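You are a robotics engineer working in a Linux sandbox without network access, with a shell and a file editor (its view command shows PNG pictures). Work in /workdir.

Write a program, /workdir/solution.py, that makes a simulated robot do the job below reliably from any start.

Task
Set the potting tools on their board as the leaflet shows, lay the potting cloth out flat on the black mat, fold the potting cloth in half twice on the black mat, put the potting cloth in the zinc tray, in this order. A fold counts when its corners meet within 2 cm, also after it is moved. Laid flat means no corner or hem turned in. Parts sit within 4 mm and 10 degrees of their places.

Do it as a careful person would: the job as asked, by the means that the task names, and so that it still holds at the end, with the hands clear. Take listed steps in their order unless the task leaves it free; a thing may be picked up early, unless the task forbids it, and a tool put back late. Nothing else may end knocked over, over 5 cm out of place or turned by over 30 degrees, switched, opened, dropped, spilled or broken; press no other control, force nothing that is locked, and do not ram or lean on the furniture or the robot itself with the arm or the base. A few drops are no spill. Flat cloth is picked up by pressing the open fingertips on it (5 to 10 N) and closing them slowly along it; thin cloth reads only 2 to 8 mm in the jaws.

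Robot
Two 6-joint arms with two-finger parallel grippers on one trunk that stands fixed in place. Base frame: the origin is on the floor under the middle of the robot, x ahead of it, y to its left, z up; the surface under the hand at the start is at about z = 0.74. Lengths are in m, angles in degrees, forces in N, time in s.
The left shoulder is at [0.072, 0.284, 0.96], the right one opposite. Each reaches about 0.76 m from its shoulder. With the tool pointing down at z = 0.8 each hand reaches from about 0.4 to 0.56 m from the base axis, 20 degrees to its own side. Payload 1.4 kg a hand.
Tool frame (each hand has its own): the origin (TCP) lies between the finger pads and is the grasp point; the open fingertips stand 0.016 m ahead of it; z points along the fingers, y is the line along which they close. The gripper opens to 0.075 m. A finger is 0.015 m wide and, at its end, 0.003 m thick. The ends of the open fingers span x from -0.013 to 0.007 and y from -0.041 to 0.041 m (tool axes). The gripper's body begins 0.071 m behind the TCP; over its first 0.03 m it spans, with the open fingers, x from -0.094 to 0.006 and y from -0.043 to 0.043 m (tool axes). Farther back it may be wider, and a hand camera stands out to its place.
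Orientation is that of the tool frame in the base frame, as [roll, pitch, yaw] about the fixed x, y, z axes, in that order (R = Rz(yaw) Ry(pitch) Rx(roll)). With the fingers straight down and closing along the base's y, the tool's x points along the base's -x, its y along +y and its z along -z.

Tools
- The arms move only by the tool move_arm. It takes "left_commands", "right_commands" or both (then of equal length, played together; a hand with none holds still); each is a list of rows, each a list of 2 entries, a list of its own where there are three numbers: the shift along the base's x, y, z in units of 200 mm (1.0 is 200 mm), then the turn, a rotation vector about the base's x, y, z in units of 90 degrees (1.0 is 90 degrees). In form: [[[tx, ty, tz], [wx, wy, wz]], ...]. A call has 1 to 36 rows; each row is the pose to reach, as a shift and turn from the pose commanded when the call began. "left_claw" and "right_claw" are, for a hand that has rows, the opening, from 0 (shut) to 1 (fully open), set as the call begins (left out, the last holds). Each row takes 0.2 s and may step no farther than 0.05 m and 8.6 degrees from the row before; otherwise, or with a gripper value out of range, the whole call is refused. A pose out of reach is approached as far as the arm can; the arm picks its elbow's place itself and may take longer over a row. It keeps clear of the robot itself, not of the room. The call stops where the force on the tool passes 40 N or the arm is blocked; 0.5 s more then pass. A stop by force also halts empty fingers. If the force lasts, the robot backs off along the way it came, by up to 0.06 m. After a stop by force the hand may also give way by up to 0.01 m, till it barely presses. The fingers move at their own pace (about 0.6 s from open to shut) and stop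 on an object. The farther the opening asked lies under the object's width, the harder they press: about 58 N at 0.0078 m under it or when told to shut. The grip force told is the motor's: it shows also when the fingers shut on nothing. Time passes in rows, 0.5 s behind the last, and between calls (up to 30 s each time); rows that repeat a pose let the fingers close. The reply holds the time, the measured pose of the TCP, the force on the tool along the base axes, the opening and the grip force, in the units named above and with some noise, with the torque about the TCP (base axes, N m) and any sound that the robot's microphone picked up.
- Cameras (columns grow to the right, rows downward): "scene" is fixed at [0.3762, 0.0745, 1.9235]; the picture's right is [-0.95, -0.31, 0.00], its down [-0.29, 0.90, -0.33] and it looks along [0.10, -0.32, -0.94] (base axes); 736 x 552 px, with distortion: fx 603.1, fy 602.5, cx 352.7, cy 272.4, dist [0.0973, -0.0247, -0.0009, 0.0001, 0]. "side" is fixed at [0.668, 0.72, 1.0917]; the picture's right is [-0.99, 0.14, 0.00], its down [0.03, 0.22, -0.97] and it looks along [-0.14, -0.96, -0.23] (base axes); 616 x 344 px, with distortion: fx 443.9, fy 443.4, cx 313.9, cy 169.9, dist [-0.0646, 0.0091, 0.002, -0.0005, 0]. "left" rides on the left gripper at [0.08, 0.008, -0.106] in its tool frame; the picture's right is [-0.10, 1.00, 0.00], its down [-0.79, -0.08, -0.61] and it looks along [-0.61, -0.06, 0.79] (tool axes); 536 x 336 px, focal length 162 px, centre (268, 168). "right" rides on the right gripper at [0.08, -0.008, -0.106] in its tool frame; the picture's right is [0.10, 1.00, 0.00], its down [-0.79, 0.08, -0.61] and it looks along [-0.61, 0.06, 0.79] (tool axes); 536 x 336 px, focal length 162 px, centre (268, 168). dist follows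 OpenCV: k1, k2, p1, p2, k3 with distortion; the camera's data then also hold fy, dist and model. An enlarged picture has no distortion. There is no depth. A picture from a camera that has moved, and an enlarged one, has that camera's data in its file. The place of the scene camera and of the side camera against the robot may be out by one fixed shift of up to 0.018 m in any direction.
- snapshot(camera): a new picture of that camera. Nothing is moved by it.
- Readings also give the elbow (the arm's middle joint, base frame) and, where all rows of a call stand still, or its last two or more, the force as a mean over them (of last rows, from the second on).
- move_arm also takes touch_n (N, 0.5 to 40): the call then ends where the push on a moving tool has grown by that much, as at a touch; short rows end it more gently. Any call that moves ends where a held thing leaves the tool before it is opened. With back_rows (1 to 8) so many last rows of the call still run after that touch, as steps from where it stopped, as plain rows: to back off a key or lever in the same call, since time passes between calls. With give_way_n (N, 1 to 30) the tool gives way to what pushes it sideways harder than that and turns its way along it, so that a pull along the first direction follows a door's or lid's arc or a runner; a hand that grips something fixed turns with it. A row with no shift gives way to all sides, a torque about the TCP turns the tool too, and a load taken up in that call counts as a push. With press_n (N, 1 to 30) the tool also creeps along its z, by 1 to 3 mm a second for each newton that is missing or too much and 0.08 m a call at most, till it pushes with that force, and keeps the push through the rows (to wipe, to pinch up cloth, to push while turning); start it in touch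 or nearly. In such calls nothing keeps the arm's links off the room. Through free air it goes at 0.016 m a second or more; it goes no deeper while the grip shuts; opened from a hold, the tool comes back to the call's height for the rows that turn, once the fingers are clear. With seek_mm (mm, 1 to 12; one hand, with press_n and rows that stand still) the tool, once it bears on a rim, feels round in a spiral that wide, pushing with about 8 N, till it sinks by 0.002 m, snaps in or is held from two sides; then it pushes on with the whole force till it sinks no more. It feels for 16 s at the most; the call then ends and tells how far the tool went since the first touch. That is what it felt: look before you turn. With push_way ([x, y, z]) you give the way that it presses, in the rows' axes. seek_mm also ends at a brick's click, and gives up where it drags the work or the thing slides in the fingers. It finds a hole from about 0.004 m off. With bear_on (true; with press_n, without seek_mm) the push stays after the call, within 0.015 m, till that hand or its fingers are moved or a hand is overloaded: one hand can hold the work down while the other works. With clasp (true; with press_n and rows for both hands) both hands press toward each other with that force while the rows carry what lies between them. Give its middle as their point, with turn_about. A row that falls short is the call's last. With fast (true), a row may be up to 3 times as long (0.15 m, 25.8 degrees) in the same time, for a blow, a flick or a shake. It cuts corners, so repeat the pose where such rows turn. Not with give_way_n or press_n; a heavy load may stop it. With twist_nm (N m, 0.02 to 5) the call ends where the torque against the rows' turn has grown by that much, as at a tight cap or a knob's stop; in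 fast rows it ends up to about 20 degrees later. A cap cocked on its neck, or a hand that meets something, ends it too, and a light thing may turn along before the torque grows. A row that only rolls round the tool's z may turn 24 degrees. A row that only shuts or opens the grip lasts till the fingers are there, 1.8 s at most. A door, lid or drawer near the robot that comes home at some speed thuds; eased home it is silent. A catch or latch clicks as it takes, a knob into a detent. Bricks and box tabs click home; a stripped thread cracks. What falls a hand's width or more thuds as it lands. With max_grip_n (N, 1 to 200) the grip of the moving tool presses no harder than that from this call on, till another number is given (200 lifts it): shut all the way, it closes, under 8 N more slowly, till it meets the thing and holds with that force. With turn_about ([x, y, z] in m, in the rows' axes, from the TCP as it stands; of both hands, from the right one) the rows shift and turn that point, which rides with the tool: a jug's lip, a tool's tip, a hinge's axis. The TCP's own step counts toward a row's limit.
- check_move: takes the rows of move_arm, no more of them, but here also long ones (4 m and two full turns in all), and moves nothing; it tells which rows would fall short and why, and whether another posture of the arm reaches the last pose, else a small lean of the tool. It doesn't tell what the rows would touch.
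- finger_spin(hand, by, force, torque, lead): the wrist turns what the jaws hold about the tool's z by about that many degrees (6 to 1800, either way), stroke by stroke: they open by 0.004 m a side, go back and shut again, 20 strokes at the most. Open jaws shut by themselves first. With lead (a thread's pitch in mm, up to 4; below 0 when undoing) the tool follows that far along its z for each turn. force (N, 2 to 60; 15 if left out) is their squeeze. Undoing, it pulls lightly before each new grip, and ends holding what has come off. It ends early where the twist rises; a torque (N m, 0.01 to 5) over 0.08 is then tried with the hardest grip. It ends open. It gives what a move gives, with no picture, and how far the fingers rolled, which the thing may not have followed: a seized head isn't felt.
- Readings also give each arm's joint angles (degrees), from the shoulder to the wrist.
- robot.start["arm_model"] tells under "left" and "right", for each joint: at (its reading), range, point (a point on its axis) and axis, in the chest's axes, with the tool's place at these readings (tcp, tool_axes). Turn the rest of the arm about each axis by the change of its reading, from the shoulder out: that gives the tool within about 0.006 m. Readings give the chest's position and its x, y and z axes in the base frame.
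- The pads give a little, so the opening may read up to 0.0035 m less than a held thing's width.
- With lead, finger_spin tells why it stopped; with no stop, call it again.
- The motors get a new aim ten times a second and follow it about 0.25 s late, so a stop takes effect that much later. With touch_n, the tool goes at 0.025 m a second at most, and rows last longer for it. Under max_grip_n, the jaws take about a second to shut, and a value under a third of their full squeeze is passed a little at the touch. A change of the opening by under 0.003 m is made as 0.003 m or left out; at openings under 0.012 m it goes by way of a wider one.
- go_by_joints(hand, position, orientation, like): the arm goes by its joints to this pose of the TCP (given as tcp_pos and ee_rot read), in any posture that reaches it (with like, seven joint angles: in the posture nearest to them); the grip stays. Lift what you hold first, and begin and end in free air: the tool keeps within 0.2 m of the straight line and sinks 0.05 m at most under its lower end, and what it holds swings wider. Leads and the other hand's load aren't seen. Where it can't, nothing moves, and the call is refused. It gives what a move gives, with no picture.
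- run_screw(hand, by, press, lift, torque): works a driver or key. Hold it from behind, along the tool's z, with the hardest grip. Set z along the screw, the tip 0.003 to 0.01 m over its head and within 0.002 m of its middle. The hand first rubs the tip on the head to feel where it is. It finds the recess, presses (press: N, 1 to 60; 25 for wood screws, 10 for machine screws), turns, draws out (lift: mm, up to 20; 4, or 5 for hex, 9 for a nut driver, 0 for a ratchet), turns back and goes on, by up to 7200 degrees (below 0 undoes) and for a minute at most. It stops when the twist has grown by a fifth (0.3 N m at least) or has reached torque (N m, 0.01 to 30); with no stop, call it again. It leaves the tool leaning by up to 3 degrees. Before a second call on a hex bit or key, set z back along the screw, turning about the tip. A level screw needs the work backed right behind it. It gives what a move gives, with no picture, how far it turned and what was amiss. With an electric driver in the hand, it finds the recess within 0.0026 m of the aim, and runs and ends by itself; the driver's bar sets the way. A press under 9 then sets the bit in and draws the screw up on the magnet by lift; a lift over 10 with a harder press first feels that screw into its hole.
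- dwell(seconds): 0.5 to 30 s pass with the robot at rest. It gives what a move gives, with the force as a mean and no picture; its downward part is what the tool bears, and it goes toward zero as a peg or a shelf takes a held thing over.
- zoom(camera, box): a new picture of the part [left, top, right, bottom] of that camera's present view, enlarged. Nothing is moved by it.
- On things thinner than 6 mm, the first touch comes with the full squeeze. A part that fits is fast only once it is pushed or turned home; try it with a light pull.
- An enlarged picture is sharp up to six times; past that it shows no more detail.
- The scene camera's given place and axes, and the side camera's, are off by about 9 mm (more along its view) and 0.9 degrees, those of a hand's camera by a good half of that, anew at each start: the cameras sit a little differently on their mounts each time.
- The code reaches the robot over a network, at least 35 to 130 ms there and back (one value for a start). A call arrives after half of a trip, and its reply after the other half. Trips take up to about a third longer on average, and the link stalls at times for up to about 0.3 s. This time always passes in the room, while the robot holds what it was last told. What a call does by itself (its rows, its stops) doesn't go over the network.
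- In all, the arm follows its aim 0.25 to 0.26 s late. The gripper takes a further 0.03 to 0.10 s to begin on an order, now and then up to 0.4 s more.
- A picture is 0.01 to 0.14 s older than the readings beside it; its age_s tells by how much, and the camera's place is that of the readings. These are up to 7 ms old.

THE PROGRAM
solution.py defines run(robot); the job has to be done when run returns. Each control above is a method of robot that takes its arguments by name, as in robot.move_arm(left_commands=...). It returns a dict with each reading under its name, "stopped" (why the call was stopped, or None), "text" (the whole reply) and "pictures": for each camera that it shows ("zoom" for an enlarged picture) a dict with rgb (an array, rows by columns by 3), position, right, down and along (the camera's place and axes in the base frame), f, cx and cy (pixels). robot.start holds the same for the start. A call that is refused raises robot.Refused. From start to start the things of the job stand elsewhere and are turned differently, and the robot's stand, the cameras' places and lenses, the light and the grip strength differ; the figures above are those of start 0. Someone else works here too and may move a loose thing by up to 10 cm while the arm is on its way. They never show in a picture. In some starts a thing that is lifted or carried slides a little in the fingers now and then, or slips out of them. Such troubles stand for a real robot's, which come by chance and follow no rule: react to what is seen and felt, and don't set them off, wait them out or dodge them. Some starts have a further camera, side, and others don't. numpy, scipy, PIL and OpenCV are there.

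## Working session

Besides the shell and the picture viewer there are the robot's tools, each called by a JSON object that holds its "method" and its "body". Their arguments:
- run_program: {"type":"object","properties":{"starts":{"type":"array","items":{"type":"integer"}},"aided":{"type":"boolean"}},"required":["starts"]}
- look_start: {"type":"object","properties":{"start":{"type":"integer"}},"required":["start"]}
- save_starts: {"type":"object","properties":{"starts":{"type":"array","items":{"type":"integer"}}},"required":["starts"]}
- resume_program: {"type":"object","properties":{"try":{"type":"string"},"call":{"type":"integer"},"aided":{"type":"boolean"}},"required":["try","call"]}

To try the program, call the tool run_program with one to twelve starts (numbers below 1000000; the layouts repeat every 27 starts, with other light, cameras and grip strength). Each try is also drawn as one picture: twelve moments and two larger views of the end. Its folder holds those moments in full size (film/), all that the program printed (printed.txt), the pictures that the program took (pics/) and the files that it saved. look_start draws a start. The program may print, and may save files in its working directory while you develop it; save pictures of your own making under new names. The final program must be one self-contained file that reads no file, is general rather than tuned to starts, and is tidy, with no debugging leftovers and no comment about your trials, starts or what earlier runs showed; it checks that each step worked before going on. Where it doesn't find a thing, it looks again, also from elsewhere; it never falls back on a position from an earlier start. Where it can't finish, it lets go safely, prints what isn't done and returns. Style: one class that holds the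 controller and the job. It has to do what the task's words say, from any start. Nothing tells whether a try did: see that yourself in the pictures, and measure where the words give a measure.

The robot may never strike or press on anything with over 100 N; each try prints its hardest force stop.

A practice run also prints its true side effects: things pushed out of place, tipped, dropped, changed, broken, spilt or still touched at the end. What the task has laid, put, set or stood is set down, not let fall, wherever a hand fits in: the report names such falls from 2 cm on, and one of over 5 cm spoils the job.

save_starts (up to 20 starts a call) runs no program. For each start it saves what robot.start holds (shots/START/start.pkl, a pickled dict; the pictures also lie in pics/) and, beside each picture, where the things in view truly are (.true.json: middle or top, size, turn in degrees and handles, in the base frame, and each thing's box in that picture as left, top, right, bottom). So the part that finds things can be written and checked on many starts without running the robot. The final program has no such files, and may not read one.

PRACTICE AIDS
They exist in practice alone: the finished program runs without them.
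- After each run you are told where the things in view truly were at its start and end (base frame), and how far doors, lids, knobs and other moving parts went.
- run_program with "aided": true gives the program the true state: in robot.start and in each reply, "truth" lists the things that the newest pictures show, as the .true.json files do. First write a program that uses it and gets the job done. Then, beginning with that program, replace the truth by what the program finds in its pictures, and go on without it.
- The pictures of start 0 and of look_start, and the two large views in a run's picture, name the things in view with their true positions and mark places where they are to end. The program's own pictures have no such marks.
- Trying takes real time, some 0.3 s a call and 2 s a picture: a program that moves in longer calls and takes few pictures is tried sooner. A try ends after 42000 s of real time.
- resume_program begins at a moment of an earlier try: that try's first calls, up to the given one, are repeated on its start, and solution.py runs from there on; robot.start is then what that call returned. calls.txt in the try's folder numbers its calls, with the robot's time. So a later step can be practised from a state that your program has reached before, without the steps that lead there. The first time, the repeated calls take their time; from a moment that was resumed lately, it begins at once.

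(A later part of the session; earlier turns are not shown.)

```bash
cd /workdir && cat src/h_plan.py; sed -n 1,140p src/g_arms.py
```

```text
    # ------------------------------------------------------------ keeping clear

    def solids(self, skip=()):
        found = {"platform": [solid(pose(p=PLATFORM[0]), PLATFORM[1])]}
        found["table"] = [solid(pose(p=[0, 0, TABLE_Z - 0.1]), (3, 3, 0.1))]
        found.update(self.furniture(), **self.item_solids(), heap=self.heap)
        return [s for name, parts in found.items() if name not in skip for s in parts]

    def furniture(self):
        F = self.table_frame()
        rim = [solid(self.tray @ pose(p=[*(TRAY_HALF * side), 0]), (*np.where(side, 0.002, TRAY_HALF), TRAY_RIM))
               for side in ((1, 0), (-1, 0), (0, 1), (0, -1))]
        return {"board": [solid(shifted(self.board, -UP * 0.02), (*BOARD_HALF, 0.02))], "tray": rim,
                "leaflet": [solid(F @ pose(turn([0, 0.55, 0]), [0.38, 0.335, 0.1]), (0.06, 0.25, 0.17))],
                "wall": [solid(F @ pose(p=[0.97, 0, 0]), (0.5, 3, 3))]}

    def item_solids(self):
        return {item.name: [solid(self.poses[item.name] @ s.T, s.half, s.radius) for s in item.solids] for item in KIT if item.name in self.poses}

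    def clearance(self, hand, T, q, gap, skip=(), load=None):
        """Least distance of an arm, at true tool poses T with angles q, from the things round it and the other arm."""
        balls = hand_balls(gap) if load is None else np.vstack([hand_balls(gap), load])
        centres, solids = placed(T, balls[:, :3]), self.solids(skip)
        links, link_radii = arm_balls(hand, q)
        least = np.minimum(least_distance(solids, centres, balls[:, 3]), least_distance(solids, links, link_radii))
        if OTHER[hand] not in skip:
            other = OTHER[hand]
            theirs = hand_balls(self.gap(other))[::3]
            others, other_radii = arm_balls(other, self.motor_angles(other))
            others = np.vstack([others, apply(self.where(other), theirs[:, :3]), SHOULDER[other], SHOULDER[other] - 0.06 * UP])
            other_radii = np.r_[other_radii, theirs[:, 3] + 0.01, 0.06, 0.06]
            mine, radii = np.concatenate([centres[:, ::3], links], 1), np.r_[balls[::3, 3] + 0.01, link_radii]
            for centre, radius in zip(others, other_radii):
                least = np.minimum(least, (np.linalg.norm(mine - centre, axis=2) - radii).min(1) - radius)
        foot = solid(pose(p=SHOULDER[hand] - 0.05 * UP), (0, 0, 0.1), 0.055)
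        return np.minimum(least, least_distance([foot], centres, balls[:, 3]))

    def pose_quality(self, hand, T, gap, skip=(), load=None):
        """Joint slack and clearance for true tool poses; poses out of reach get no clearance."""
        q, slack = self.angles_for(hand, T)
        room, ok = np.full(len(T), -1.0), slack > 0.02
        if ok.any():
            room[ok] = self.clearance(hand, T[ok], q[ok], gap, skip, load)
        return slack, room

    def way_to(self, hand, goal, gap=0.0, load=None, skip=()):
        """Joint path to these motor angles, by way of a raised posture where the direct way is not clear."""
        start, width = self.motor_angles(hand), max(gap, self.gap(hand))

        def room(route):
            q = np.concatenate([np.linspace(a, b, int(np.abs(b - a).max() / 0.04) + 2) for a, b in zip(route, route[1:])])
            T = np.array([true_pose(hand, self.errors[hand], x, 0.0) for x in q])
            clear = self.clearance(hand, T, q, width, skip, load)
            from_start, to_goal = (np.linalg.norm(T[:, :3, 3] - T[i, :3, 3], axis=1) for i in (0, -1))
            wanted = np.minimum(0.03, np.minimum(clear[0] - 0.004 + 0.1 * from_start, clear[-1] - 0.004 + 0.1 * to_goal))
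            return (clear - wanted).min()

        def raised(q, by):
            return np.clip(q - by * np.array([0, 1.0, 0.2, -0.8, 0, 0]), JOINT_LOW + 0.05, JOINT_HIGH - 0.05)

        def folded(q):
            return np.r_[q[0], PARKED[1:4] - [0.25, 0, 0.25], PARKED[4], q[5]]

        routes = [[start, goal]] + [[start, raised((start + goal) / 2, by), goal] for by in (0.2, 0.45)]
        routes += [[start, raised(start, by), raised(goal, by), goal] for by in (0.2, 0.45)]
        routes += [[start, raised(start, 0.25), folded(start), folded(goal), raised(goal, 0.25), goal]]
        route = next((r for r in routes if room(r) >= 0), None) or max(routes, key=room)
        return [q for a, b in zip(route, route[1:]) for q in self.swing(hand, b, a)]

    def travel(self, hand, T, gap=None, load=None, skip=(), **options):
        """Takes an arm clear of everything to a tool pose, setting its opening on the way."""
        path = self.way_to(hand, self.angles_for(hand, T)[0], gap or 0.0, load, skip)
        return self.play({hand: path}, None if gap is None else {hand: gap}, free=True, **options)

    def park(self, hands=HANDS):
        """Folds arms out to their sides, clear of the table and of the scene camera's view."""
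        hands = [h for h in hands if np.abs(self.motor_angles(h) - PARKED).max() > 0.1]
        if hands:
            self.play({h: self.way_to(h, PARKED) if self.mat is not None else self.swing(h, PARKED) for h in hands}, free=True)

    def arms_apart(self, poses, gap=0.01):
        """Least distance between the two arms at these tool poses (n x 4 x 4 for each)."""
        balls, sets = hand_balls(gap)[::2], []
        for h in HANDS:
            links, radii = arm_balls(h, self.angles_for(h, poses[h])[0])
            sets.append(np.concatenate([placed(poses[h], balls[:, :3]), links], 1))
        radii, (a, b) = np.r_[balls[:, 3] + 0.004, radii], sets
        squares = (a ** 2).sum(2)[:, :, None] + (b ** 2).sum(2)[:, None] - 2 * a @ b.transpose(0, 2, 1)
        return (np.sqrt(np.maximum(squares, 0)) - radii[:, None] - radii).min((1, 2))

    def tip(self, hand):
        return apply(self.where(hand), FINGERTIP)

    def plan_carry(self, hand, points, start, wishes, hinge=None, others=None):
        """Tool poses, near the wished axes, that lead the fingertips from a start pose through points; and their cost.

        A hinge is the tool axis that lies along a held crease; others are the other hand's poses at the same times."""
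        last, body = self.angles_for(hand, start)[0][None], hand_balls(0.01)
        body, turns = body[body[:, 2] < -0.005], NEAR_TURNS if hinge is None else hinge_turns(hinge)
        totals, layers = np.zeros(1), []
        for i, (p, wish) in enumerate(zip(points, wishes)):
            if hinge is None:
                T = tip_poses(np.concatenate([wish @ turns, turn([0, 0, heading(p - SHOULDER[hand])]) @ STANCES]), p)
                cost = 0.7 * (2 - T[:, :3, 1] @ wish[:, 1] - T[:, :3, 2] @ wish[:, 2])
            else:
                T = tip_poses(wish @ turns, p)
                cost = 6 * (1 - T[:, :3, :3] @ hinge @ (wish @ hinge)) + (6 if i == len(points) - 1 else 2.5 if i > len(points) - 7 else 0.5) * (1 - T[:, :3, 2] @ wish[:, 2])
            q, slack = self.angles_for(hand, T)
            cost += 3 * np.maximum(0.2 - slack, 0)
            best = np.argsort(cost + 100 * (slack < 0.04))[:min(250, (slack >= 0.04).sum())]
            if not len(best):
                return None, math.inf
            T, q = T[best], q[best]
            room = self.clearance(hand, T, q, 0.01, skip=("table", OTHER[hand]))
            room = np.minimum(room, (placed(T, body[:, :3])[..., 2] - body[:, 3]).min(1) - MAT_Z + 0.018)
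            cost = cost[best] + 60 * np.maximum(0.028 - room, 0) + 50 * (room < 0.008)
            if others is not None:
                cost += crowding(self.arms_apart({hand: T, OTHER[hand]: others[i][None]})) / 2
            steps = totals + 3 * (((q[:, None] - last) * [1, 1, 1, 1, 1, 0.6]) ** 2).sum(2)
            layers.append((T, steps.argmin(1)))
            totals, last = steps.min(1) + cost, q
        k, poses = totals.argmin(), []
        for T, back in layers[::-1]:
            poses.insert(0, T[k])
            k = back[k]
        return poses, float(totals.min())

    def follow(self, plans, step=0.03, **options):
        """Leads one or both hands through their poses in step with each other."""
        last, paths = {h: self.where(h) for h in plans}, {h: [] for h in plans}
        for goals in zip(*plans.values()):
            goals = dict(zip(plans, goals))
            count = max(len(self.line(h, goals[h], step, last[h])) for h in plans)
            for h in plans:
                between = [blend(last[h], goals[h], (i + 1) / count) for i in range(count)]
                tips = np.linspace(apply(last[h], FINGERTIP), apply(goals[h], FINGERTIP), count + 1)[1:]
                paths[h] += list(self.angles_for(h, tip_poses(np.array(between)[:, :3, :3], tips))[0])
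            last = goals
        return self.play(paths, **{"free": True, **options})

    def plan_routes(self, starts, routes, axes=None, creased=False):
        """Plans the fingertips' polylines from start poses; axes are the wished tool axes at their corners."""
        plans, costs, tasks = {}, {}, {}
        points, at = waypoints([[apply(starts[h], FINGERTIP), *routes[h]] for h in routes], 0.06)
        for h, p in zip(routes, points):
            marks = [pose(R) for R in [starts[h][:3, :3], *(axes[h] if axes else [starts[h][:3, :3]] * len(routes[h]))]]
            wishes = [blend(marks[math.ceil(s) - 1], marks[math.ceil(s)], s - math.ceil(s) + 1)[:3, :3] for s in at]
            tasks[h] = (h, p, starts[h], wishes, unit(np.cross(starts[h][:3, 1], UP)) @ starts[h][:3, :3] if creased else None)
            plans[h], costs[h] = self.plan_carry(*tasks[h])
            if costs[h] >= 50:
                return plans, costs[h]
        if len(plans) == 2 and crowding(self.arms_apart({h: np.array(plans[h]) for h in HANDS})).any():
            for h in (*HANDS, HANDS[0]):
                plans[h], costs[h] = self.plan_carry(*tasks[h], plans[OTHER[h]])
        return plans, sum(costs.values())

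    def carry(self, routes, axes=None, step=0.03, **options):
        """Leads the fingertips of one or both hands along polylines; returns False if there is no clear way."""
        plans, cost = self.plan_routes({h: self.where(h) for h in routes}, routes, axes)
        if cost < 50:
            self.follow(plans, step, **options)
        return cost < 50

    def passable(self, plans):
        """Whether the robot itself finds the hands' way through these poses clear of its body and of its other arm."""
        rows = {}
        for h, poses in plans.items():
            origin = tool_pose(h, self.aim[h])
            goals = [tool_pose(h, q) for q in self.angles_for(h, np.array(poses))[0]]
            rows[h + "_commands"] = [(pose_change(origin, T) / ROW_UNITS[:, None]).tolist() for T in goals[:36]]
        try:
            return shortfall(self.robot.check_move(**rows)) < 0.004
        except self.robot.Refused:
            return True


class PottingJob:
    """Drives the two arms through the whole job."""

    def __init__(self, robot):
        self.robot = robot
        self.reading = robot.start
        self.errors = {h: np.zeros(len(ERROR_SPREAD)) for h in HANDS}
        self.band = {h: np.tile(FRICTION_BAND, (2, 1)) for h in HANDS}
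        self.aim = {h: self.motor_angles(h) for h in HANDS}
        self.sense = {h: np.zeros(6) for h in HANDS}
        self.aim_lost = dict.fromkeys(HANDS, True)
        self.gains = {name: colour_gain(p["rgb"]) for name, p in robot.start["pictures"].items()}
        self.scene, self.scene_pose = camera_of(robot.start["pictures"]["scene"]), None
        self.mat = self.board = self.tray = None
        self.poses, self.rolls, self.handled, self.seated, self.decoys = {}, {}, set(), set(), []
        self.ground, self.heap, self.homes = None, [], {}

    # ------------------------------------------------------------ moving

    def motor_angles(self, hand):
        return solve_arm(hand, read_pose(self.reading, hand))[0]

    def where(self, hand):
        return true_pose(hand, self.errors[hand], self.motor_angles(hand), self.sense[hand])

    def gap(self, hand):
        return self.reading[hand + "_finger_gap"]

    def angles_for(self, hand, T):
        """Motor angles that put the tool at these true poses, backlash aside, and their slack."""
        q, slack = solve_arm(hand, pose(p=-self.errors[hand][16:19]) @ T)
        q = q - joint_errors(self.errors[hand], q, 0.0)
        return q, np.minimum(slack + 0.07 * (slack > 0), np.minimum(q - JOINT_LOW, JOINT_HIGH - q).min(-1))

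    def aims_along(self, hand, path):
        """Motor aims that lead each joint along a path through its friction band and backlash."""
        anchor, sense = self.motor_angles(hand), self.sense[hand].copy()
        play = self.errors[hand][6:12]
        lag = self.aim[hand] - anchor
        anchor = anchor + play * sense
        aims, senses = [], []
        for q in path:
            moving = np.abs(q - anchor) > 0.0015
            way = np.sign(q - anchor)
            band = np.where(way > 0, *self.band[hand]) * friction_load(q)
            stuck = np.clip(lag * way, band, 1.6 * band) if len(path) == 1 else band
            lag, sense, anchor = np.where(moving, way * stuck, lag), np.where(moving, way, sense), np.where(moving, q, anchor)
            aims.append(np.clip(anchor - play * sense + lag, JOINT_LOW, JOINT_HIGH))
            senses.append(sense)
        return aims, senses

    def regain_aim(self, hand):
        """Aims the motors where they stand: a stop or a pressing move leaves their aim unknown."""
        self.aim[hand], self.aim_lost[hand] = self.motor_angles(hand), False
        try:
            self.reading = self.robot.go_by_joints(hand=hand, position=self.reading[hand + "_tcp_pos"], like=self.reading[hand + "_joint angles"],
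                                                   orientation=self.reading[hand + "_ee_rot"])
        except self.robot.Refused:
            self.aim_lost[hand] = True

    def next_rows(self, goals, stretch):
        """Takes as many motor aims off the list as make one call; gives the rows and the last aims."""
        last = {h: self.aim[h] for h in goals[0]}
        origins = {h: tool_pose(h, q) for h, q in last.items()}
        rows, before = {h: [] for h in last}, {h: np.zeros((2, 3)) for h in last}
        for _ in range(36):
            for parts in itertools.count(1):
                aims = {h: q + (goals[0][h] - q) / parts for h, q in last.items()}
                row = {h: pose_change(origins[h], tool_pose(h, q)) for h, q in aims.items()}
                if all((np.linalg.norm(row[h] - before[h], axis=1) <= stretch * ROW_LIMITS).all() for h in last):
                    break
            last, before = aims, row
            for h in last:
                rows[h].append((row[h] / ROW_UNITS[:, None]).tolist())
            if parts == 1:
                goals.pop(0)
            if not goals or max(norm(r[1]) for r in row.values()) > 2.4:
                break
        return rows, last

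    def play(self, paths, claws=None, still=1, free=False, **options):
        """Runs joint paths of one or both hands together; returns why it was stopped, or None."""
        for h in paths:
            if self.aim_lost[h] and "press_n" not in options:
                self.regain_aim(h)
        plans = {h: self.aims_along(h, p) for h, p in paths.items()}
        goals = [{h: plans[h][0][min(i, len(p) - 1)] for h, p in paths.items()} for i in range(max(map(len, paths.values())) + still)]
        start, stopped = {h: self.motor_angles(h) for h in paths}, None
        while goals and not stopped:
            rows, aims = self.next_rows(goals, 3 if options.get("fast") else 1)
            call = {h + "_commands": r for h, r in rows.items()}
            call.update({h + "_claw": float(np.clip(gap / FULL_GAP, 0, 1)) for h, gap in (claws or {}).items()})
            self.reading, claws = self.robot.move_arm(**call, **options), None
            self.aim.update(aims)
            stopped = self.reading["stopped"] or ("blocked" if shortfall(self.reading) > 0.03 else None)
        for h in paths:
            q, sense = self.motor_angles(h), plans[h][1][-1]
            self.aim_lost[h] = bool(stopped or "press_n" in options or self.aim_lost[h])
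            moved = np.abs(q - start[h]) > 0.003
            self.sense[h] = np.where(moved, np.sign(q - start[h]) if stopped else sense, self.sense[h])
            if free and still and not self.aim_lost[h]:
                self.learn_friction(h, [start[h], *paths[h]], sense)
        return stopped

    def learn_friction(self, hand, path, sense):
        """Follows how far each joint trails its aim, up and down, after it has moved slowly through free air."""
        q = self.motor_angles(hand)
        slow = ((q - path[0]) * sense > 0.006) & (np.abs(path[-1] - path[-2]) < 0.06)
        seen = np.clip((self.aim[hand] - q) * sense / friction_load(q), 0.2 * FRICTION_BAND, 2.2 * FRICTION_BAND)
        self.band[hand] += 0.25 * np.array([slow & (sense > 0), slow & (sense < 0)]) * (seen - self.band[hand])

    def line(self, hand, goal, step=0.04, start=None):
        """Joint path of a straight move, one entry for each 0.2 s."""
        start = self.where(hand) if start is None else start
        count = math.ceil(max(norm(goal[:3, 3] - start[:3, 3]) / step, norm(turn_of(inverse(start) @ goal)) / 0.13, 1e-9))
        return list(self.angles_for(hand, np.array([blend(start, goal, (i + 1) / count) for i in range(count)]))[0])

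    def swing(self, hand, goal, start=None):
        """Joint path with all joints turning evenly to these motor angles."""
        start = self.motor_angles(hand) if start is None else start
        poses = [tool_pose(hand, start + (goal - start) * s) for s in np.linspace(0, 1, 9)]
        steps = [inverse(A) @ B for A, B in zip(poses, poses[1:])]
        count = math.ceil(8 * max(max(norm(S[:3, 3]) / 0.045, norm(turn_of(S)) / 0.136) for S in steps) + 1e-9)
        return [start + (goal - start) * (i + 1) / count for i in range(count)]

    def settle(self, hand, goal, within=0.0012, tries=4):
        """Nudges the tool until it rests at a pose, its height less strictly."""
        for _ in range(tries):
            shift, twist = pose_change(self.where(hand), goal)
            if (norm(shift * [1, 1, 0.4]) < within and norm(twist) < 0.02) or self.play({hand: [self.angles_for(hand, goal)[0]]}):
                break

    # ------------------------------------------------------------ looking

    def picture(self, name, box=None):
        """A developed picture with the camera at its best known pose and the robot blanked out."""
        if box is None:
            cam = camera_of(self.robot.snapshot(camera=name)["pictures"][name])
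```

```bash
cd /workdir && sed -n 140,290p src/g_arms.py; cat exp/devhead.py; cat t82.py t72.py t84.py; cat mk.sh
```

```text
            cam = camera_of(self.robot.snapshot(camera=name)["pictures"][name])
            if self.gains.get(name) is None:
                self.gains[name] = colour_gain(cam.rgb)
        else:
            cam = camera_of(self.robot.zoom(camera=name, box=[int(round(b)) for b in box])["pictures"]["zoom"])
        if name in HANDS:
            cam.angles, cam.sense = solve_arm(name, cam.T @ inverse(MOUNT[name]))[0], self.sense[name].copy()
            cam.T = true_pose(name, self.errors[name], cam.angles, cam.sense) @ true_mount(name, self.errors[name])
        elif self.scene_pose is not None:
            cam.T = self.scene_pose
        gain = self.gains[name]
        return cover(develop(cam, np.ones(3) if gain is None else gain), self.robot_mask(cam, name))

    def pixels_of(self, name, points):
        """Where points would show in a camera's whole picture, and that picture's size."""
        if name in HANDS:
            return project(NS(T=self.where(name) @ true_mount(name, self.errors[name]), **HAND_LENS), points), 2 * HAND_LENS["c"] + 1
        return project(moved_camera(self.scene, self.scene_pose), points), np.array(self.scene.rgb.shape[1::-1])

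    def zoom_on(self, name, points):
        """An enlarged picture that holds these points."""
        pixels, size = self.pixels_of(name, np.reshape(points, (-1, 3)))
        return self.picture(name, [*np.clip(pixels.min(0), 0, size - 30), *np.clip(pixels.max(0), 30, size)])

    def lookouts(self):
        """Takes each hand in turn to places high over the table and yields it there, for a look from elsewhere."""
        for hand in HANDS:
            for q in self.calibration_poses(hand, 3):
                self.play({hand: self.way_to(hand, q)}, still=3, free=True)
                yield hand
            self.park()

    def robot_mask(self, cam, name):
        mask = np.zeros(cam.rgb.shape[:2], np.uint8)
        paint_hull(mask, cam, box_corners(*PLATFORM))
        for hand in HANDS:
            T = cam.T @ inverse(true_mount(hand, self.errors[hand])) if hand == name else self.where(hand)
            for block in hand_blocks(self.gap(hand)):
                paint_hull(mask, cam, apply(T, block))
            if hand != name:
                joints = np.vstack([SHOULDER[hand] - 0.08 * UP, arm_joints(hand, self.motor_angles(hand))])
                for a, b in zip(joints, joints[1:]):
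                    paint_hull(mask, cam, np.vstack([box_corners(a, 0.035), box_corners(b, 0.035)]))
        return cv2.dilate(mask, np.ones((5, 5), np.uint8))

    def survey(self):
        """Finds mat, board and tray in the scene camera and fits that camera's pose to them; tells whether it could."""
        cam = self.picture("scene")
        mat, board = find_mat(cam)[0], find_board(cam)[0]
        if mat is None or board is None:
            return False

        def views(v):
            c, b = moved_camera(cam, nudged(cam.T, v)), slid(board, v[9:])
            return [(c, slid(mat, v[6:9]), MAT_EDGES, None), (c, b, lambda: board_edges(c, b), None)]

        fit = fit_outlines(views, [0.015] * 3 + [0.012] * 3 + [0.02, 0.02, 0.05] * 2, (8, 5, 3, 2))
        self.scene_pose, self.mat, self.board = nudged(cam.T, fit.v), slid(mat, fit.v[6:9]), slid(board, fit.v[9:])
        self.tray = find_tray(moved_camera(cam, self.scene_pose))[0]
        log('survey %.2f' % fit.share)  # DEV
        return self.tray is not None and fit.share > 0.3

    def sight_landmarks(self, hand, cam, reaches):
        """Fits the pose of a hand's camera to the mat and the board."""
        T = true_pose(hand, self.errors[hand], cam.angles, cam.sense) @ true_mount(hand, self.errors[hand])

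        def views(v):
            c = moved_camera(cam, nudged(T, v))
            return [(c, self.mat, MAT_EDGES, None), (c, self.board, lambda: board_edges(c, self.board), None)]

        fit = fit_outlines(views, np.repeat([0.06, 0.02], 3), reaches)
        return NS(hand=hand, angles=cam.angles, sense=cam.sense, covariance=fit.covariance, from_mat=inverse(self.mat) @ nudged(T, fit.v))

    def calibration_poses(self, hand, count):
        """Well spread postures, high over the table, from which the hand camera sees the mat's edges."""
        rng = np.random.default_rng(0)
        rim = apply(self.mat, MAT_EDGES[0].points[::6])
        options = []
        for _ in range(1500):
            p = np.r_[self.mat[:2, 3] + rng.uniform(-0.42, 0.42, 2), rng.uniform(0.94, 1.02)]
            out = heading(p - SHOULDER[hand])
            T = pose(hand_axes(out + rng.uniform(-1.6, 1.6), rng.uniform(0, 0.7), out + rng.uniform(-1.2, 1.2)), p)
            q, slack = solve_arm(hand, T)
            if slack < 0.1 or p[0] < 0.27 or SIDE[hand] * p[1] < -0.2 or abs(out) > 1.3 or not self.clear_of_leaflet(p, 0.14):
                continue
            v = apply(inverse(T @ MOUNT[hand]), rim)
            n = v[:, :2] / np.maximum(v[:, 2:], 1e-3)
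            seen = (np.abs(n[:, 0]) < 1.6) & (np.abs(n[:, 1]) < 1.0) & ((n[:, 1] < -0.1) | (np.abs(n[:, 0]) > 0.8))
            options.append((seen.mean(), q))
        options = np.array([q for _, q in sorted(options, key=lambda o: -o[0])[:max(3 * count, len(options) // 2)]])
        chosen, scale = [options[0]], np.array([1.5, 1.5, 1.0, 1.0, 1.5, 0.6])
        while len(chosen) < count:
            chosen.append(options[np.min([np.linalg.norm((options - c) * scale, axis=1) for c in chosen], 0).argmax()])
        route = [min(chosen, key=lambda q: q[0])]
        while len(route) < count:
            route.append(min((q for q in chosen if not any(q is r for r in route)), key=lambda q: np.abs(q - route[-1]).max()))
        return route

    def clear_of_leaflet(self, p, margin):
        return True if self.board is None else (apply(inverse(self.table_frame()), p)[0] < 0.27 - margin + 0.05)

    def table_frame(self):
        """The mat's pose turned so that its x points from the robot toward the back of the table."""
        across = unit(self.board[:2, 3] - self.tray[:2, 3])
        yaw = heading(self.mat[:, 0])
        yaw += round(wrap(heading(across) - math.pi / 2 - yaw) / (math.pi / 2)) * math.pi / 2
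        return flat_pose(*self.mat[:3, 3], yaw)

    def fit_arms(self, sightings, tips):
        """Fits both arms' errors and the place of the surveyed table to the hand cameras' poses and fingertip pixels."""
        size = len(ERROR_SPREAD)
        spread = np.r_[ERROR_SPREAD, ERROR_SPREAD, 0.025, 0.025, 0.02]
        noise = np.diag([0.004 ** 2] * 3 + [0.001 ** 2] * 3)
        whiten = [np.linalg.inv(np.linalg.cholesky(s.covariance + noise)) for s in sightings]

        def misses(w):
            errors, mat = dict(zip(HANDS, (w * spread)[:-3].reshape(2, size))), slid(self.mat, (w * spread)[-3:])
            mounts = {h: true_mount(h, errors[h]) for h in HANDS}
            out = [(project(NS(T=mounts[h], **HAND_LENS), TIP_CORNERS) - tips[h]).ravel() / 0.3 for h in HANDS]
            for s, W in zip(sightings, whiten):
                model = true_pose(s.hand, errors[s.hand], s.angles, s.sense) @ mounts[s.hand]
                out.append(W @ pose_change(mat @ s.from_mat, model)[::-1].ravel())
            return np.concatenate([w] + [miss / (1 + miss @ miss / 40) ** 0.35 for miss in out])

        start = np.r_[self.errors["left"], self.errors["right"], 0, 0, 0] / spread
        result = optimize.least_squares(misses, start, method="lm", xtol=1e-4, ftol=1e-4)
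        v = result.x * spread
        move = slid(self.mat, v[-3:]) @ inverse(self.mat)
        self.errors = dict(zip(HANDS, v[:-3].reshape(2, size)))
        self.scene_pose, self.mat, self.board, self.tray = (move @ T for T in (self.scene_pose, self.mat, self.board, self.tray))
        self.tip_miss = result.fun[len(spread):len(spread) + 8] * 0.3  # DEV
        return np.linalg.norm(result.fun[len(spread) + 8:].reshape(-1, 6), axis=1)

    def calibrate(self):
        """Each hand looks at the table from several postures; that gives its arm's errors and the scene camera's."""
        views = {hand: [] for hand in HANDS}
        for hand in HANDS:
            for q in self.calibration_poses(hand, 9):
                self.play({hand: self.swing(hand, q)}, still=4, free=True)
                views[hand].append(self.picture(hand))
            self.park([hand])
            self.gains[hand] = np.median([g for g in (colour_gain(cam.rgb) for cam in views[hand]) if g is not None], 0)
            for cam in views[hand]:
                cover(develop(cam, self.gains[hand]), cam.covered)
        tips = {hand: fingertip_pixels(hand, views[hand]) for hand in HANDS}
        for reaches in ((30, 20, 12, 7, 4, 2), (8, 4, 2)):
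            sightings = [self.sight_landmarks(hand, cam, reaches) for hand in HANDS for cam in views[hand]]
            misses = self.fit_arms(sightings, tips)
        log('calib %.1f' % misses.max())  # DEV


import pickle, time, glob, os
from PIL import Image
np.set_printoptions(precision=3, suppress=True, linewidth=200)
LOG = open('dev.txt', 'w')
def log(*a):
    print(*a, file=LOG); LOG.flush()
def slim(cam):
    return {k: v for k, v in vars(cam).items() if k not in ('image', 'tones', 'maps')}
def things(r):
    return {t['name']: t for t in r['truth']}
class Counted:
    def __init__(s, robot):
        s._cap = [3200]; s._r = robot; s.start = robot.start; s.Refused = robot.Refused; s.n = 0; s.real = {}; s.truth = {t['name']: t for t in robot.start.get('truth', [])}
    def __getattr__(s, k):
        f = getattr(s._r, k)
        def g(**a):
            s.n += 1
            t0 = time.time(); r = f(**a); key = k + ('P' if 'press_n' in a else ''); s.real[key] = s.real.get(key, 0) + time.time() - t0
            if r.get('clock',0)>getattr(s,'_cap',[1e9])[0]: s._cap[0]+=60;raise TimeoutError
            if r.get('truth'): s.truth.update({t['name']: t for t in r['truth']})
            if r.get('stopped'): log('   [stop]', s.n, r['stopped'][:70])
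            if 'short' in r.get('text',''): i=r['text'].index('short');log('   [short]',s.n,r['text'][max(0,i-80):i+120].replace('\n',' '))
            return r
        return g
def ck_key(r): return 'ck_%.1f_%.3f_%.3f' % (r['clock'], r['left_tcp_pos'][0], r['right_tcp_pos'][1])
def checkpoint(j, name=''):
    j.reading = j.robot.dwell(seconds=0.5)
    d = {k: v for k, v in vars(j).items() if k not in ('robot', 'reading', 'sightings')}
    d['_n'] = j.robot.n; d['_pos'] = (j.reading['clock'], j.reading['left_tcp_pos'], j.reading['right_tcp_pos'])
    pickle.dump(d, open('ck_%d.pkl' % j.robot.n, 'wb')); log('CHECKPOINT', name, 'call', j.robot.n, 'clock', j.reading['clock'])
def restore(robot):
    r = robot.start; best = None
    for f in sorted(glob.glob('/workdir/runs/*/ck_*.pkl'))[::-1][:400]:
        d = pickle.load(open(f, 'rb')); c, l, rr = d['_pos']
        e = abs(c - r['clock']) * .01 + norm(np.subtract(l, r['left_tcp_pos'])) + norm(np.subtract(rr, r['right_tcp_pos']))
        if best is None or e < best[0]: best = (e, d, f)
        if e < 3e-4: break
    log('restored', best[2], best[0])
    j = PottingJob.__new__(PottingJob); vars(j).update(best[1]); j.robot = Counted(robot); j.robot.n = j._n; j.reading = r
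    j.aim_lost=dict.fromkeys(HANDS,True);vars(j).setdefault('rolls',{});vars(j).setdefault('handled',set())
    if j.band['left'].ndim==1: j.band={h:np.tile(FRICTION_BAND,(2,1)) for h in HANDS}
    return j
def ortho_view(cam, T, half, res):
    xs = np.arange(-half, half, res) + res / 2
    X, Y = np.meshgrid(xs, xs[::-1]); return sample(cam.rgb, project(cam, apply(T, np.stack([X, Y, 0 * X], -1))))
def box_round(cam, P, margin=8):
    u = project(cam, P); lo = u.min(0) - margin; hi = u.max(0) + margin; h, w = cam.rgb.shape[:2]
    return [max(0, lo[0]), max(0, lo[1]), min(w, hi[0]), min(h, hi[1])]
FRAMES = []
def frame(im, label=''):
    im = np.ascontiguousarray(im); cv2.putText(im, str(label), (4, 16), 0, .55, (255, 255, 0), 1)
    Image.fromarray(im).save('f_%03d.png' % len(FRAMES)); FRAMES.append(label)
exec(open('vl.py').read())
import glob
for r in sorted(glob.glob('runs/04[45]_start*')):
    L=open(r+'/dev.txt').read().split('\n');n=0
    for i,l in enumerate(L):
        if l.startswith('CHECKPOINT strip') and n<1:
            n+=1;j=job(r+'/ck_%s.pkl'%l.split()[3]);V=vload(r+'/v_%s.pkl'%[x for x in L[:i] if x.startswith('STRIP')][-1].split()[1]);st=oblong(V,j.stage[1])
            for p in j.second_folds(V,st)[:1]:
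                print(r[5:],'u %d way %d'%(np.degrees(heading(p.grip.u)),np.degrees(heading(p.way))),p.middle.round(2),np.round(p.parts,1),*[[int(np.degrees(math.atan2(-T[:2,2]@p.way,-T[2,2]))) for T in p.plans[h][-8:]] for h in HANDS],'roll',[max(int(abs(np.degrees(math.asin((T[:3,:3]@(unit(np.cross(p.grip.poses[h][:3,1],UP))@p.grip.poses[h][:3,:3]))[2])))) for T in p.plans[h][-6:]) for h in HANDS]);break
            else: print(r,'none')
exec(open('t70.py').read().split("if __name__")[0])
ims=[];LOGS=[]
def log(*a): LOGS.append(a)
sel=eval(sys.argv[1])
for s,ks in sel:
    j=job(sorted(glob.glob('runs/045_start%d/ck_*.pkl'%s),key=lambda f:int(f.split('_')[-1][:-4]))[0]);j.heap=[]
    fs=sorted(glob.glob('runs/045_start%d/v_*_round.pkl'%s))
    for k in ks:
        if k>=len(fs): continue
        V=vload(fs[k]);t=time.time();LOGS.clear();g=j.choose_grips(V,None,np.random.default_rng(0),.03) or {}
        d=[int(np.linalg.norm(V.C[:,:2]+V.off-x.point,axis=1).min()*1e3) for x in g.values()]
        print(s,k,'%.1fs'%(time.time()-t),d,*(LOGS[0] if LOGS else ()));ims.append(show(V,330,marks=[x.point for x in g.values()],label='%d/%d %s'%(s,k,d)))
sheet(ims,6)
exec(open('mock.py').read());import traceback,pickle
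for n in ('dev_smooth','dev_round','dev_near','dev_ridge','dev_stage','dev_strip','dev_packet','dev_tray','dev_pinch'): globals()[n]=lambda *a:0
for i,f in ((21,'runs/045_start21/v_000_round.pkl'),(24,'runs/045_start24/v_002_round.pkl'),(17,'runs/045_start10/v_001_round.pkl')):
    j,_=mock_job(i);j.poses={};d=pickle.load(open(f,'rb'));rgb=cv2.imdecode(d['rgb'],1);n=len(rgb)
    V=cloth_view(d['origin'],d['tones'].astype(np.float32),np.unpackbits(d['unk'])[:n*n].reshape(n,n)>0);paint(j,rgb,V.mask);j.robot.maxspan=.2
    v=j.look_at_cloth();g=j.choose_grips(v,None,np.random.default_rng(0),.03);print(i,list(g));print(j.spread_once(v,g),j.robot.clock)
#!/bin/bash
cd /workdir; cat src/[a-y]_*.py exp/devhead.py $(for n in "$@"; do echo exp/$n.py; done) > solution.py
```

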